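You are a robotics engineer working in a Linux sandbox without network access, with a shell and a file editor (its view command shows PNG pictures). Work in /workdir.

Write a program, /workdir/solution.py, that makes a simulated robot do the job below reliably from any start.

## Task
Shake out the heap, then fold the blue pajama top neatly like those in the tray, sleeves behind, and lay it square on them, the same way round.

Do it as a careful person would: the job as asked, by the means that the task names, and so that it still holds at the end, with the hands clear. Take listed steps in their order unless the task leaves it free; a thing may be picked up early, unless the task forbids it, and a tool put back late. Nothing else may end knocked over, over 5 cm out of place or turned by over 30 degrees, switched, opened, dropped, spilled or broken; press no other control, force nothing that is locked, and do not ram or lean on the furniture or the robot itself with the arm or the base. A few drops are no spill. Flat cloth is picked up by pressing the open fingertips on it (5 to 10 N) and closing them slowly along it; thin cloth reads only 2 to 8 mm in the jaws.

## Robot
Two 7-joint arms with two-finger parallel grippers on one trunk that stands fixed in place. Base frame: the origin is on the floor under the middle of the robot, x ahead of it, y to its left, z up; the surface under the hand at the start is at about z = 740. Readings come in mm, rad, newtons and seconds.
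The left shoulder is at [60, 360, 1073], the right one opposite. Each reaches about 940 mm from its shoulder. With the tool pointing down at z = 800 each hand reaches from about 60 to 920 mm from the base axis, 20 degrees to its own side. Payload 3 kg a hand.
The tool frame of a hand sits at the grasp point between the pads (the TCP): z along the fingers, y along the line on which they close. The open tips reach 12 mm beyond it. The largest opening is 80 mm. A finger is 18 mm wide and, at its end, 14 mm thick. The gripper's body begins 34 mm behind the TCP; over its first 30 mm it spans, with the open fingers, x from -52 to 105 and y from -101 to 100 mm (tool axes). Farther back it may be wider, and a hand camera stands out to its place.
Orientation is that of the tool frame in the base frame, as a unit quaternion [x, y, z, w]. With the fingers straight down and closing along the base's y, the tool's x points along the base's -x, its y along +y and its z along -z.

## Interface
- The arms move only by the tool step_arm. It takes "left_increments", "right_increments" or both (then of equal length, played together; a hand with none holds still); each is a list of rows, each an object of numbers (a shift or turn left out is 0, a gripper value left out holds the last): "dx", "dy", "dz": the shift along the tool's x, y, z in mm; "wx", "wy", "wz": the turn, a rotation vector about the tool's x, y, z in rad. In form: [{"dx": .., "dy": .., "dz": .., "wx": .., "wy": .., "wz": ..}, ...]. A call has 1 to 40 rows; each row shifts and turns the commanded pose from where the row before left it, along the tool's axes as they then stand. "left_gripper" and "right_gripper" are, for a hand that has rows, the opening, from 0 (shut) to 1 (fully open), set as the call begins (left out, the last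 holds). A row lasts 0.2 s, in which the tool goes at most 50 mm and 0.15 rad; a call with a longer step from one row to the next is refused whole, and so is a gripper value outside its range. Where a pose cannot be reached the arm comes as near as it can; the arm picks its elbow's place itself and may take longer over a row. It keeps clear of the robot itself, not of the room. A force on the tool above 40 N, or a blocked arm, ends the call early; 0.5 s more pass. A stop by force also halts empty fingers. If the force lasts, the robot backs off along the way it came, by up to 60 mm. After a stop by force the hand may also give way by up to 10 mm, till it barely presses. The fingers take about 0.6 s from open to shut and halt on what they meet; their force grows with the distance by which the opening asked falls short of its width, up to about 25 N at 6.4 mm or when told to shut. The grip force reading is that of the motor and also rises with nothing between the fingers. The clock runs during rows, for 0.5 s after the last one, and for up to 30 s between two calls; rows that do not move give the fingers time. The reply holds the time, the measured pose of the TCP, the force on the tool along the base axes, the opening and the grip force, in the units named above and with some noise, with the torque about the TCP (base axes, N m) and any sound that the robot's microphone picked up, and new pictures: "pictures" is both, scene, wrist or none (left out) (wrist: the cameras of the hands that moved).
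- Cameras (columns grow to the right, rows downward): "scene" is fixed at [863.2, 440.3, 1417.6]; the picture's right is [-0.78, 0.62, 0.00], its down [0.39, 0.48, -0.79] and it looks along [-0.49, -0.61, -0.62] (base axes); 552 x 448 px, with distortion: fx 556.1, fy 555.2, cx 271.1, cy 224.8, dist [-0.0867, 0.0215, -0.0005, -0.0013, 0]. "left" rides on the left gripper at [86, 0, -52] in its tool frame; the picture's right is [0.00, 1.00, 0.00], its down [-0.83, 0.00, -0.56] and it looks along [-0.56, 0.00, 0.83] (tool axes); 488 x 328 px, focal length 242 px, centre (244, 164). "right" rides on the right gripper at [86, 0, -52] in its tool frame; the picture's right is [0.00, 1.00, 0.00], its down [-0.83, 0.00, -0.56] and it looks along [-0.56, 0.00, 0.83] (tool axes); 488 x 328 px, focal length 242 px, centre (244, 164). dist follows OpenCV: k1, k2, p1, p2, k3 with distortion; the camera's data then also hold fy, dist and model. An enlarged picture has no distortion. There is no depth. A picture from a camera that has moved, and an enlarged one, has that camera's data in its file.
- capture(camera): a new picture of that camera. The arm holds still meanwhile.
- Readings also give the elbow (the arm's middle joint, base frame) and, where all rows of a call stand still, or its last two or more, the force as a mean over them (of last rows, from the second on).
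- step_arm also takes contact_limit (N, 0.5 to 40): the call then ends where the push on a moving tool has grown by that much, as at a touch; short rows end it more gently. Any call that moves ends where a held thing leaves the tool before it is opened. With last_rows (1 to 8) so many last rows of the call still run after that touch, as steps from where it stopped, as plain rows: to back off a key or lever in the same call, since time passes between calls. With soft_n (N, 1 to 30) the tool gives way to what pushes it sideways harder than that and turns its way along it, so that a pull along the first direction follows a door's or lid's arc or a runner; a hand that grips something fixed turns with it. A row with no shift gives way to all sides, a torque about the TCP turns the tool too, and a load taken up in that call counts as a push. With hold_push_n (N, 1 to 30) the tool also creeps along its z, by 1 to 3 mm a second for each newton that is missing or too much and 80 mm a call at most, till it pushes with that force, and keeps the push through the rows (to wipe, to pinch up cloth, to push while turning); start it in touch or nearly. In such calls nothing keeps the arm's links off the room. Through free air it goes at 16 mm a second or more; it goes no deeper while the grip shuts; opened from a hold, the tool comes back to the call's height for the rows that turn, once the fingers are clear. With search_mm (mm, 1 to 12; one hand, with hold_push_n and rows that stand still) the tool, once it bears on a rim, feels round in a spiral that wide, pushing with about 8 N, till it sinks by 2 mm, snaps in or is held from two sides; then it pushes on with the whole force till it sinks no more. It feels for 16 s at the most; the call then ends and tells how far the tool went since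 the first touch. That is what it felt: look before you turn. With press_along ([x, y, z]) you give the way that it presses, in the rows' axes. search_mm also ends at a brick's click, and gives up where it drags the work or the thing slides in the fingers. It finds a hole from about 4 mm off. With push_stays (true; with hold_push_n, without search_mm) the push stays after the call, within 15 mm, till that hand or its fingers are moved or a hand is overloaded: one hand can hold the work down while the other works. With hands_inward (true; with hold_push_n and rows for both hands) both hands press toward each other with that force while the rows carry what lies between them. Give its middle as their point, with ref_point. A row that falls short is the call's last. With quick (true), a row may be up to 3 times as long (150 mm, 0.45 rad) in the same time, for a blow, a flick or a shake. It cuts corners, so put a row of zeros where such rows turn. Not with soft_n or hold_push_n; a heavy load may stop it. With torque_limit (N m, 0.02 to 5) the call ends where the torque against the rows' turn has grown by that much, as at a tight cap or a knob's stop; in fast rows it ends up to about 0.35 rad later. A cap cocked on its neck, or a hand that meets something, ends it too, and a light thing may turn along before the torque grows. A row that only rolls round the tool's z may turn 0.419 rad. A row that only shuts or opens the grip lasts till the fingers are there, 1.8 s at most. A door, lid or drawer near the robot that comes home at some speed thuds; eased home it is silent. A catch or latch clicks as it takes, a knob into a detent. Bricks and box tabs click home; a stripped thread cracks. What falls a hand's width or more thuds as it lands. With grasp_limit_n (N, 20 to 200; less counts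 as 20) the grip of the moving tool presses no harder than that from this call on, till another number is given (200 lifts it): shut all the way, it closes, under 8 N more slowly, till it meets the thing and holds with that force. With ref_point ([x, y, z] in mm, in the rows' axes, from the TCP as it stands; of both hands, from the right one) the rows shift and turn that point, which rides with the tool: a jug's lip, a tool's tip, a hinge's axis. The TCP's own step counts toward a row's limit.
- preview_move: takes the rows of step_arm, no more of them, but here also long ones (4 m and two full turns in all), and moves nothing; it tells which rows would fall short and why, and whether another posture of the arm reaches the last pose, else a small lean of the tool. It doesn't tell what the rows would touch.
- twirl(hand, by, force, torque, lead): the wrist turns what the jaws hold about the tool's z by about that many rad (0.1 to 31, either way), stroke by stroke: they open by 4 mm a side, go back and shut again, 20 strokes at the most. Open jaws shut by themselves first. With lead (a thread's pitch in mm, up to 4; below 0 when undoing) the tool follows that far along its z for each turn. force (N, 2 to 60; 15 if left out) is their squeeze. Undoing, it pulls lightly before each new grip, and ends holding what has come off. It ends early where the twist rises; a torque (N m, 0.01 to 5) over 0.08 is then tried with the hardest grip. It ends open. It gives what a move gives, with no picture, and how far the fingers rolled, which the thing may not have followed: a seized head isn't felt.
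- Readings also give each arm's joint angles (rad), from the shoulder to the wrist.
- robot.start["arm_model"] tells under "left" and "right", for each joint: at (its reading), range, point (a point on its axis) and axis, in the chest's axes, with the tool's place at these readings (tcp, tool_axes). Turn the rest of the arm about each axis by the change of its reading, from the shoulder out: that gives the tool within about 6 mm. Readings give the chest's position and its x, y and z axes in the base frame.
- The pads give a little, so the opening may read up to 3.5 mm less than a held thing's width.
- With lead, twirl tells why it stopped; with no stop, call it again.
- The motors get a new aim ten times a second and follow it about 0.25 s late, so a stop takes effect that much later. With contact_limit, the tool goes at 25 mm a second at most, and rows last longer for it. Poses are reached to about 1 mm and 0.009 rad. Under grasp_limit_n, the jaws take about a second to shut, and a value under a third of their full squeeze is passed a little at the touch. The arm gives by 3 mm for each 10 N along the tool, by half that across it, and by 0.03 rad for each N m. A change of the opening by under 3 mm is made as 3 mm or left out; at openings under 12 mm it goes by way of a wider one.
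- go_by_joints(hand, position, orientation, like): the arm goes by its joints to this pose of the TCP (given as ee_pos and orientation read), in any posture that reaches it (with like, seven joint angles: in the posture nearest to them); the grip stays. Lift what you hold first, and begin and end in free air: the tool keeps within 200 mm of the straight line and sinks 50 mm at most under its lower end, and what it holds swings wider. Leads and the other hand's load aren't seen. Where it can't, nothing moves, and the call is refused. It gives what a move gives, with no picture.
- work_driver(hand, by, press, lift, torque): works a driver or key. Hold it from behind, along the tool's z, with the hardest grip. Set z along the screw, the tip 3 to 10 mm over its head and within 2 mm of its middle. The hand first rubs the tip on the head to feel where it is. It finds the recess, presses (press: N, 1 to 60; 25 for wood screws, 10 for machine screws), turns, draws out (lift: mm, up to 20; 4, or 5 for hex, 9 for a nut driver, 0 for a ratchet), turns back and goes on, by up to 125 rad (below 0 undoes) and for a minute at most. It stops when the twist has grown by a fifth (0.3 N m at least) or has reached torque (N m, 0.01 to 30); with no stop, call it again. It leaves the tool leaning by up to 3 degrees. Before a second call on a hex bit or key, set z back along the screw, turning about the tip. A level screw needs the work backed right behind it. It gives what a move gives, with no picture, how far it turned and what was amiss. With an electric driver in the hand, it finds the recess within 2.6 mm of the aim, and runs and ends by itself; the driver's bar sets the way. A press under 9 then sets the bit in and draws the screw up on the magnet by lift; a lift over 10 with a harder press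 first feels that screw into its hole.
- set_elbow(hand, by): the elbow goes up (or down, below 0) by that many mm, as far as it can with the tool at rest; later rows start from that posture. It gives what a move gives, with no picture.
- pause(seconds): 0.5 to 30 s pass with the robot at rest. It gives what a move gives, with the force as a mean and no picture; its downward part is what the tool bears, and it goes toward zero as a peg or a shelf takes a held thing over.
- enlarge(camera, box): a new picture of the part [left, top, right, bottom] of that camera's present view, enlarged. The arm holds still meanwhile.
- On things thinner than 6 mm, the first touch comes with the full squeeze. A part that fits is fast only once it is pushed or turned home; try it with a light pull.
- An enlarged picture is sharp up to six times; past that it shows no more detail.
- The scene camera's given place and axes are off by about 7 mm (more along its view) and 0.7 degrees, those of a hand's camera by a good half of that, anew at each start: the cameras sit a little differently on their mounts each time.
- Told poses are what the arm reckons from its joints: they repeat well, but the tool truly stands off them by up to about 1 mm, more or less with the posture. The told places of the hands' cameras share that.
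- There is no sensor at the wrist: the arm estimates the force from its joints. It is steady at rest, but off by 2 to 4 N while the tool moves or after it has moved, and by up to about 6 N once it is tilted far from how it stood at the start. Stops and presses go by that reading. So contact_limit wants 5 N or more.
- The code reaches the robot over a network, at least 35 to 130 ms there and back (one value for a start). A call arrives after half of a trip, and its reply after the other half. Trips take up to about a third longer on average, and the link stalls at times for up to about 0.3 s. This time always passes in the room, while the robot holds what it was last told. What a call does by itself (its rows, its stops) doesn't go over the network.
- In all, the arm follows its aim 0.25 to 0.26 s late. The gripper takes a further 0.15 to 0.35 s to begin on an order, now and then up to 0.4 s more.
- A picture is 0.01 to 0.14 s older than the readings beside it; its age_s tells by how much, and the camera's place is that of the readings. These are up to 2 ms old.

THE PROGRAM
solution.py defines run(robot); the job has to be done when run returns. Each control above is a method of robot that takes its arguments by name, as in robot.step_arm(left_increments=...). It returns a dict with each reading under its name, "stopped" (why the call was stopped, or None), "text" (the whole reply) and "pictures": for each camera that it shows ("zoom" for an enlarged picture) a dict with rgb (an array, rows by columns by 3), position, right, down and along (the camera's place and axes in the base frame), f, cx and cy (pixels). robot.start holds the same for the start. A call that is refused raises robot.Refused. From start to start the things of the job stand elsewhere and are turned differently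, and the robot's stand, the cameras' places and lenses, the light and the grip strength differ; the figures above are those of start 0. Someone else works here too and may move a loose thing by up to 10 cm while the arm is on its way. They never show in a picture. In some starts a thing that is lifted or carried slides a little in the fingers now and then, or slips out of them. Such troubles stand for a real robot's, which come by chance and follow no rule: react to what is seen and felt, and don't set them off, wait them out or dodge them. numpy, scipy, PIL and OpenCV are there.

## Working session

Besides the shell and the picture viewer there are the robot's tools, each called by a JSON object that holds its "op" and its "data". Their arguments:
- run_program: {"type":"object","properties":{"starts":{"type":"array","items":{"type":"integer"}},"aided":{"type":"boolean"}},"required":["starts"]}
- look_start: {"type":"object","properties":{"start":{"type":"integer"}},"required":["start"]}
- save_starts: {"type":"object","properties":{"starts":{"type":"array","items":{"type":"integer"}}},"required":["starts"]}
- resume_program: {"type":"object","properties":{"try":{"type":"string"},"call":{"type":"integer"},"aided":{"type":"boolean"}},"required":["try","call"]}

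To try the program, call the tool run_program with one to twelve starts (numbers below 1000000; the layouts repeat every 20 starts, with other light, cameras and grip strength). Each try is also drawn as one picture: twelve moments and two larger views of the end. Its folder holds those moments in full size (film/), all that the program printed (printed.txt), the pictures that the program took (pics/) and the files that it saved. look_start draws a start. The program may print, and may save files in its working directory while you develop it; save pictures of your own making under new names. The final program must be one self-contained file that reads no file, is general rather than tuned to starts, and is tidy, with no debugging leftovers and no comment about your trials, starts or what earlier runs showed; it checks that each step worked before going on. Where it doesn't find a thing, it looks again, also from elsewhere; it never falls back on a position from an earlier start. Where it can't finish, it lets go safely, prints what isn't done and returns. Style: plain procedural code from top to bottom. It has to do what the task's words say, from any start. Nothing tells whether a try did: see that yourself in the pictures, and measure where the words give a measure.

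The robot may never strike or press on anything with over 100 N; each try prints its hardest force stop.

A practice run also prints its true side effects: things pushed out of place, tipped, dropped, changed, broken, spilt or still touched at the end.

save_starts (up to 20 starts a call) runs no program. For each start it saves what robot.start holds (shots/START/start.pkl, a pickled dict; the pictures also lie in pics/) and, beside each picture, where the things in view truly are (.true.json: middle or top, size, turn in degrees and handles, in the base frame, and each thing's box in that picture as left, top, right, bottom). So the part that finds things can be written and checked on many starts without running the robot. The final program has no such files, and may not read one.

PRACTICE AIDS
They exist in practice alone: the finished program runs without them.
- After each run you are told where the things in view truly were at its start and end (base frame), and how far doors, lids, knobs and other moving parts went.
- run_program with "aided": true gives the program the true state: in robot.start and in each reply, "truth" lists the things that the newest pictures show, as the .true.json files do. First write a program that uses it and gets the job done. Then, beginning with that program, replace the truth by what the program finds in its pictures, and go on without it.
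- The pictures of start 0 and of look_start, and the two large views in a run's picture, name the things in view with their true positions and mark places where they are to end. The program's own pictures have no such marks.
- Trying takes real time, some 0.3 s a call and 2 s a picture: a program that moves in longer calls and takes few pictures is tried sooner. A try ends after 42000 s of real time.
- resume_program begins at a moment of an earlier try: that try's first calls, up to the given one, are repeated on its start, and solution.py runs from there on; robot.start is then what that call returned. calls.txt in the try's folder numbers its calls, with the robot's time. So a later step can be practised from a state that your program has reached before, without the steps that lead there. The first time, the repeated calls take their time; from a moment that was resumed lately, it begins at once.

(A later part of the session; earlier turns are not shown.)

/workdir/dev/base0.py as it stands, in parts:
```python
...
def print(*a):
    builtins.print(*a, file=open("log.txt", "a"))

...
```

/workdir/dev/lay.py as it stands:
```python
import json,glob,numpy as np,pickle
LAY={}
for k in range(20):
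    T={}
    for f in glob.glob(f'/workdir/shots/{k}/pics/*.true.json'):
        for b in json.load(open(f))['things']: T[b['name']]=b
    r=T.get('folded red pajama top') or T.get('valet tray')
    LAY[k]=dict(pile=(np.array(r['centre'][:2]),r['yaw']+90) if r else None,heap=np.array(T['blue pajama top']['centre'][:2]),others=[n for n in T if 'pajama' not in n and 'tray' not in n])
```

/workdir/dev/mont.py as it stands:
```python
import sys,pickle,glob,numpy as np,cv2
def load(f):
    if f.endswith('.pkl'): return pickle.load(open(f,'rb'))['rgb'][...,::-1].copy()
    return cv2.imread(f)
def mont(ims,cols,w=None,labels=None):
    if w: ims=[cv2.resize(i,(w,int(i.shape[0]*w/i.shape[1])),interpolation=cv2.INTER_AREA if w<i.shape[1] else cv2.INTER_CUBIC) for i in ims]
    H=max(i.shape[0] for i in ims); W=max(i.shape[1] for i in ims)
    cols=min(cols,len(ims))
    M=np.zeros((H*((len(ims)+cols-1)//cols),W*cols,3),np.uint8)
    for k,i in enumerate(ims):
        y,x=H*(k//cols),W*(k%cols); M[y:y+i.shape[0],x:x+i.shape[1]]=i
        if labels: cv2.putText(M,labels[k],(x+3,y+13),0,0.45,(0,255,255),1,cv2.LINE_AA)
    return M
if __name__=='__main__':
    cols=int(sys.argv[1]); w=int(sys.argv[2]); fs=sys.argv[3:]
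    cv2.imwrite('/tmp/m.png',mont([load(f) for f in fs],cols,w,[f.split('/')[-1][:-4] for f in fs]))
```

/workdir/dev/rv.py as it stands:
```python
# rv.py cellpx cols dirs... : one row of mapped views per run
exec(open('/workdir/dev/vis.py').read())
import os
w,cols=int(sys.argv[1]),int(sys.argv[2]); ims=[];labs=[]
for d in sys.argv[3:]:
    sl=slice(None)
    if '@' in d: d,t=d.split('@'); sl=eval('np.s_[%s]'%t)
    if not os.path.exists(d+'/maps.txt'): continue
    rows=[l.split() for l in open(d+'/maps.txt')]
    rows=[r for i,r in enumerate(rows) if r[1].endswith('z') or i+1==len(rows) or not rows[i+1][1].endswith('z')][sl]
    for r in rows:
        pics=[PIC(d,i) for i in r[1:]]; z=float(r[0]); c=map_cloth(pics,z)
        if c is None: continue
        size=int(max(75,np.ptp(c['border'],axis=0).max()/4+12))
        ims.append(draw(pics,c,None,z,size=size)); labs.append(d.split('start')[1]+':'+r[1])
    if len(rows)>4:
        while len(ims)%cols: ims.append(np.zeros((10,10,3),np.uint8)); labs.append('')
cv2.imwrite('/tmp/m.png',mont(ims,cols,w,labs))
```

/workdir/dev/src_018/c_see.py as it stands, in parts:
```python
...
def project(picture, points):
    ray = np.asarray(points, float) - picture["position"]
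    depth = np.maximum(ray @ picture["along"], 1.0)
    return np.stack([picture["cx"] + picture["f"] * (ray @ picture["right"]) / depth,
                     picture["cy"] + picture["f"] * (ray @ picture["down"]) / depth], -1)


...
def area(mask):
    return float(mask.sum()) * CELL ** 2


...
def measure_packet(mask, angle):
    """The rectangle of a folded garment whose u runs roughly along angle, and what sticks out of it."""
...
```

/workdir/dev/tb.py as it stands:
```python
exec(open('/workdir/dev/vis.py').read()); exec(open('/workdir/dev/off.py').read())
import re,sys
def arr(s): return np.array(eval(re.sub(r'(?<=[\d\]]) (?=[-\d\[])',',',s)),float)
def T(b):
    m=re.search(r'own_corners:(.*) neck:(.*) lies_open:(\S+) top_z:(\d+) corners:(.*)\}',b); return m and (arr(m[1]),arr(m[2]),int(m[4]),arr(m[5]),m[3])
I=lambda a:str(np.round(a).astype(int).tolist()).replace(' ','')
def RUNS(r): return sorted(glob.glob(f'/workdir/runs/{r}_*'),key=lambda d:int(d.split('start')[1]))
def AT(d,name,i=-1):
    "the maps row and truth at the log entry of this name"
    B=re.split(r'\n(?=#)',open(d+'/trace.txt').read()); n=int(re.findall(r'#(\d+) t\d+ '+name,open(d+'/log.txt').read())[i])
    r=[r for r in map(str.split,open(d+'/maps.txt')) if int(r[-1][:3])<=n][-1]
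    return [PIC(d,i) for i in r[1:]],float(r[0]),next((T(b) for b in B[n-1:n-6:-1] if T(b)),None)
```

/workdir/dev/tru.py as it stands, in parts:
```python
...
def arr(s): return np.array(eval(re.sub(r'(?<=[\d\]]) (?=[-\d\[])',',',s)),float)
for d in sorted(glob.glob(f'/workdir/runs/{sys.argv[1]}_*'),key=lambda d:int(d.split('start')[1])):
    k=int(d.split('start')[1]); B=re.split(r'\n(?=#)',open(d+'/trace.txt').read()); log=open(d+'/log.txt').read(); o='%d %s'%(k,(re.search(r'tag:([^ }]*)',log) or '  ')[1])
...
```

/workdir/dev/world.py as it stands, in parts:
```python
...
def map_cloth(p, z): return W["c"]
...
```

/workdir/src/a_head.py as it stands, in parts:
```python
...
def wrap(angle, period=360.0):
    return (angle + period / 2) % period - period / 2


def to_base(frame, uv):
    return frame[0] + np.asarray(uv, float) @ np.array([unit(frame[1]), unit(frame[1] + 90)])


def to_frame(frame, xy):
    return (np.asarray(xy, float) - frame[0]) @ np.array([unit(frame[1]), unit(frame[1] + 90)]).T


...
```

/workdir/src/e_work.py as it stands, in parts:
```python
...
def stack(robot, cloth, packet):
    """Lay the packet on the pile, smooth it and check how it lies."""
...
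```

```bash
cd /workdir; cp solution.py dev/solution_019.py; cmp solution.py runs/019_start1001/solution.py && echo same; cd runs; ls 019_start1001 019_start1001/film; ls 019_start1001/pics | tail -12; tail -8 019_start1001/calls.txt | cut -c1-200; cat ../dev/off.py | cut -c1-220 | head -30; cat ../dev/top.py; ls 019_start1001/pics/*.json | tail -1 | xargs cat
```

```text
same
019_start1001:
calls.txt
film
film.png
pics
printed.txt
solution.py

019_start1001/film:
00_0s.png
01_19s.png
02_33s.png
03_50s.png
04_72s.png
05_86s.png
06_105s.png
07_118s.png
08_147s.png
09_177s.png
10_202s.png
11_229s.png
146_left.json
146_left.png
146_right.json
146_right.png
153_right.json
153_right.png
155_right.json
155_right.png
161_right.json
161_right.png
164_right.json
164_right.png
130 219.1 s step_arm
131 220.1 s step_arm
132 221.1 s step_arm
133 222.8 s step_arm
134 222.9 s capture
135 225.0 s step_arm
136 225.1 s capture
137 229.2 s step_arm
import glob,time
P={}
exec("".join(open(f).read() for f in sorted(glob.glob('/workdir/src/[a-y]_*.py'))))
exec(open('/workdir/dev/lay.py').read())
def note(*a): pass
EDGE={0:176,12:168,14:174,16:322,19:272,2:272,3:224,4:322,7:170,8:266}
def setup(k):
    m,h=LAY[k]['pile']
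    SCENE.update(pile=dict(frame=(m+108*unit(h),h+180),length=216,width=174,z=780,middle=m),edge=EDGE.get(k,m[0]-205),left=m[1]+1020,right=-max(abs(m[1])+200,480))
# top.py run [i,j,..] : states on the pile drawn in the pile's frame as the program measured it
exec(open('/workdir/dev/tb.py').read()); ims=[];labs=[]
sel=eval('[%s]'%sys.argv[2]) if len(sys.argv)>2 else [-1]
for d in RUNS(sys.argv[1]):
    log=open(d+'/log.txt').read(); M=re.findall(r'shots a (\S+)',log); k=int(d.split('start')[1])
    if not M: print(k,'none'); continue
    s=re.findall(r'pile:\{frame:\[\[.*?\] (\S+)\] middle:(\[.*?\])',log)[-1]; f=(arr(s[1]),LAY[k%20]['pile'][1]+180)
    for i in sel:
        p=PIC(d,M[min(i,len(M)-1)])
        XY=to_base(f,np.stack(np.meshgrid(np.arange(-140,150.),np.arange(-122,122.),indexing='ij'),-1)); q=project(p,np.dstack([XY,np.full(XY.shape[:2],800)])).astype(np.float32)
        im=cv2.remap(p['rgb'],q[...,0],q[...,1],cv2.INTER_LINEAR)[...,::-1]; im=np.clip(im*(200/np.median(im[80:220,60:180,0])),0,255).astype(np.uint8).copy(); cv2.rectangle(im,(122-94,140-114),(122+94,140+114),(255,255,255))
        ims.append(im); labs.append('%d:%d'%(k,i))
    print(k,(re.search(r'tag:([^ }]*)',log) or '  ')[1],*['%sx%s e%s %s'%(a,b,c,I(arr(e))) if a else '>'+I(arr(g)[[0,1,3]]) for a,b,c,e,g in re.findall(r'final.*length:(\d+) width:(\d+) excess:(\S+).*off (\[.*?\])|slide \[.*?\] (\[.*?\])',log)],'miss' if 'miss' in log else '')
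cv2.imwrite('/tmp/m.png',mont(ims,6,None,labs))
{"position": [498.0, -156.7, 1164.7], "right": [0.0003, 1.0, -0.0041], "down": [0.991, 0.0002, 0.1336], "along": [0.1336, -0.004, -0.991], "f": 242.2, "cx": 244.0, "cy": 164.0, "age_s": 0.032}
```

View /workdir/runs/019_start1001/film.png

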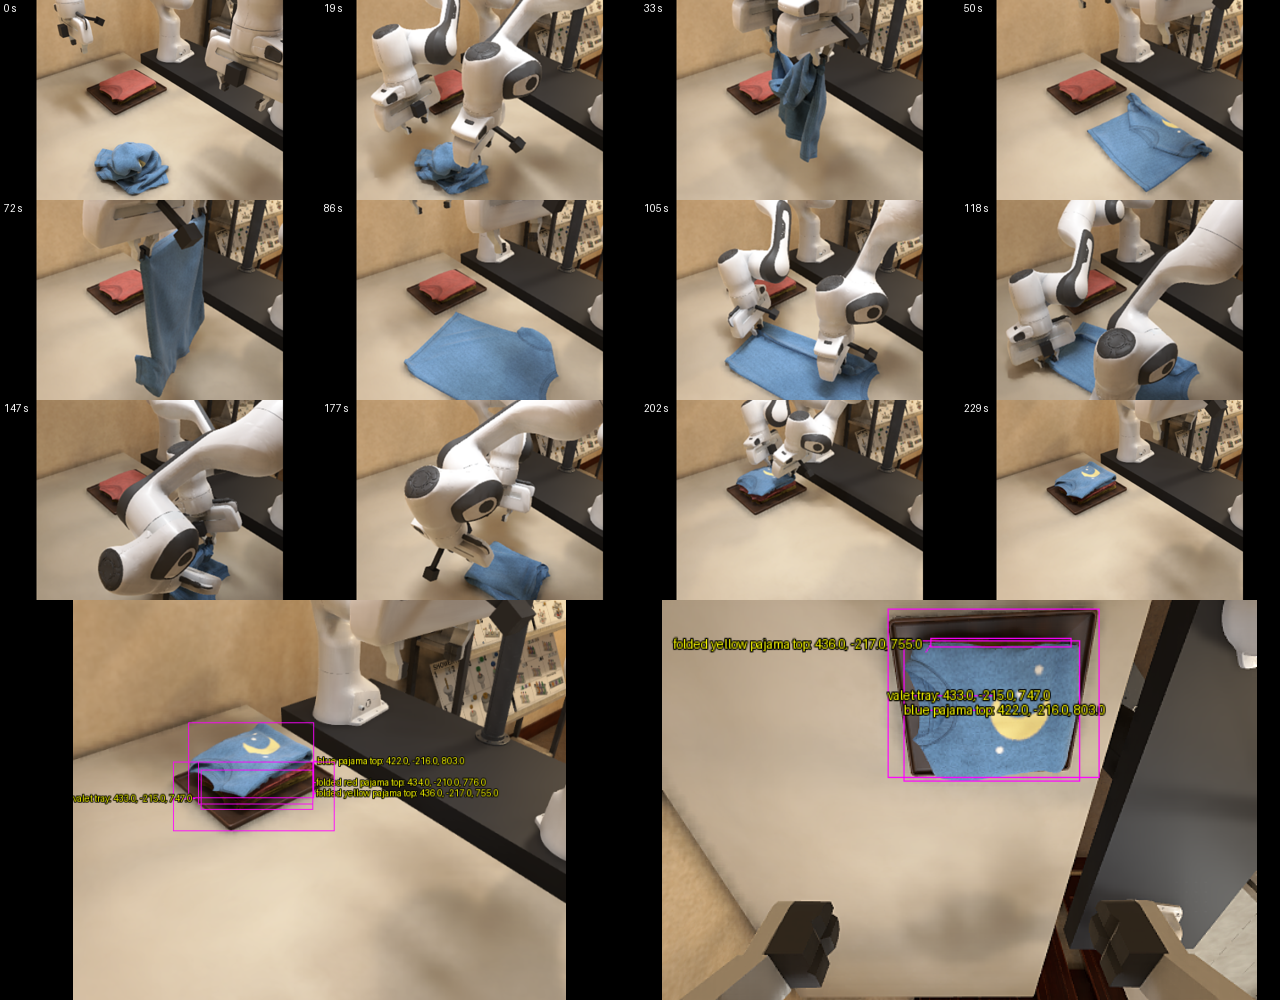

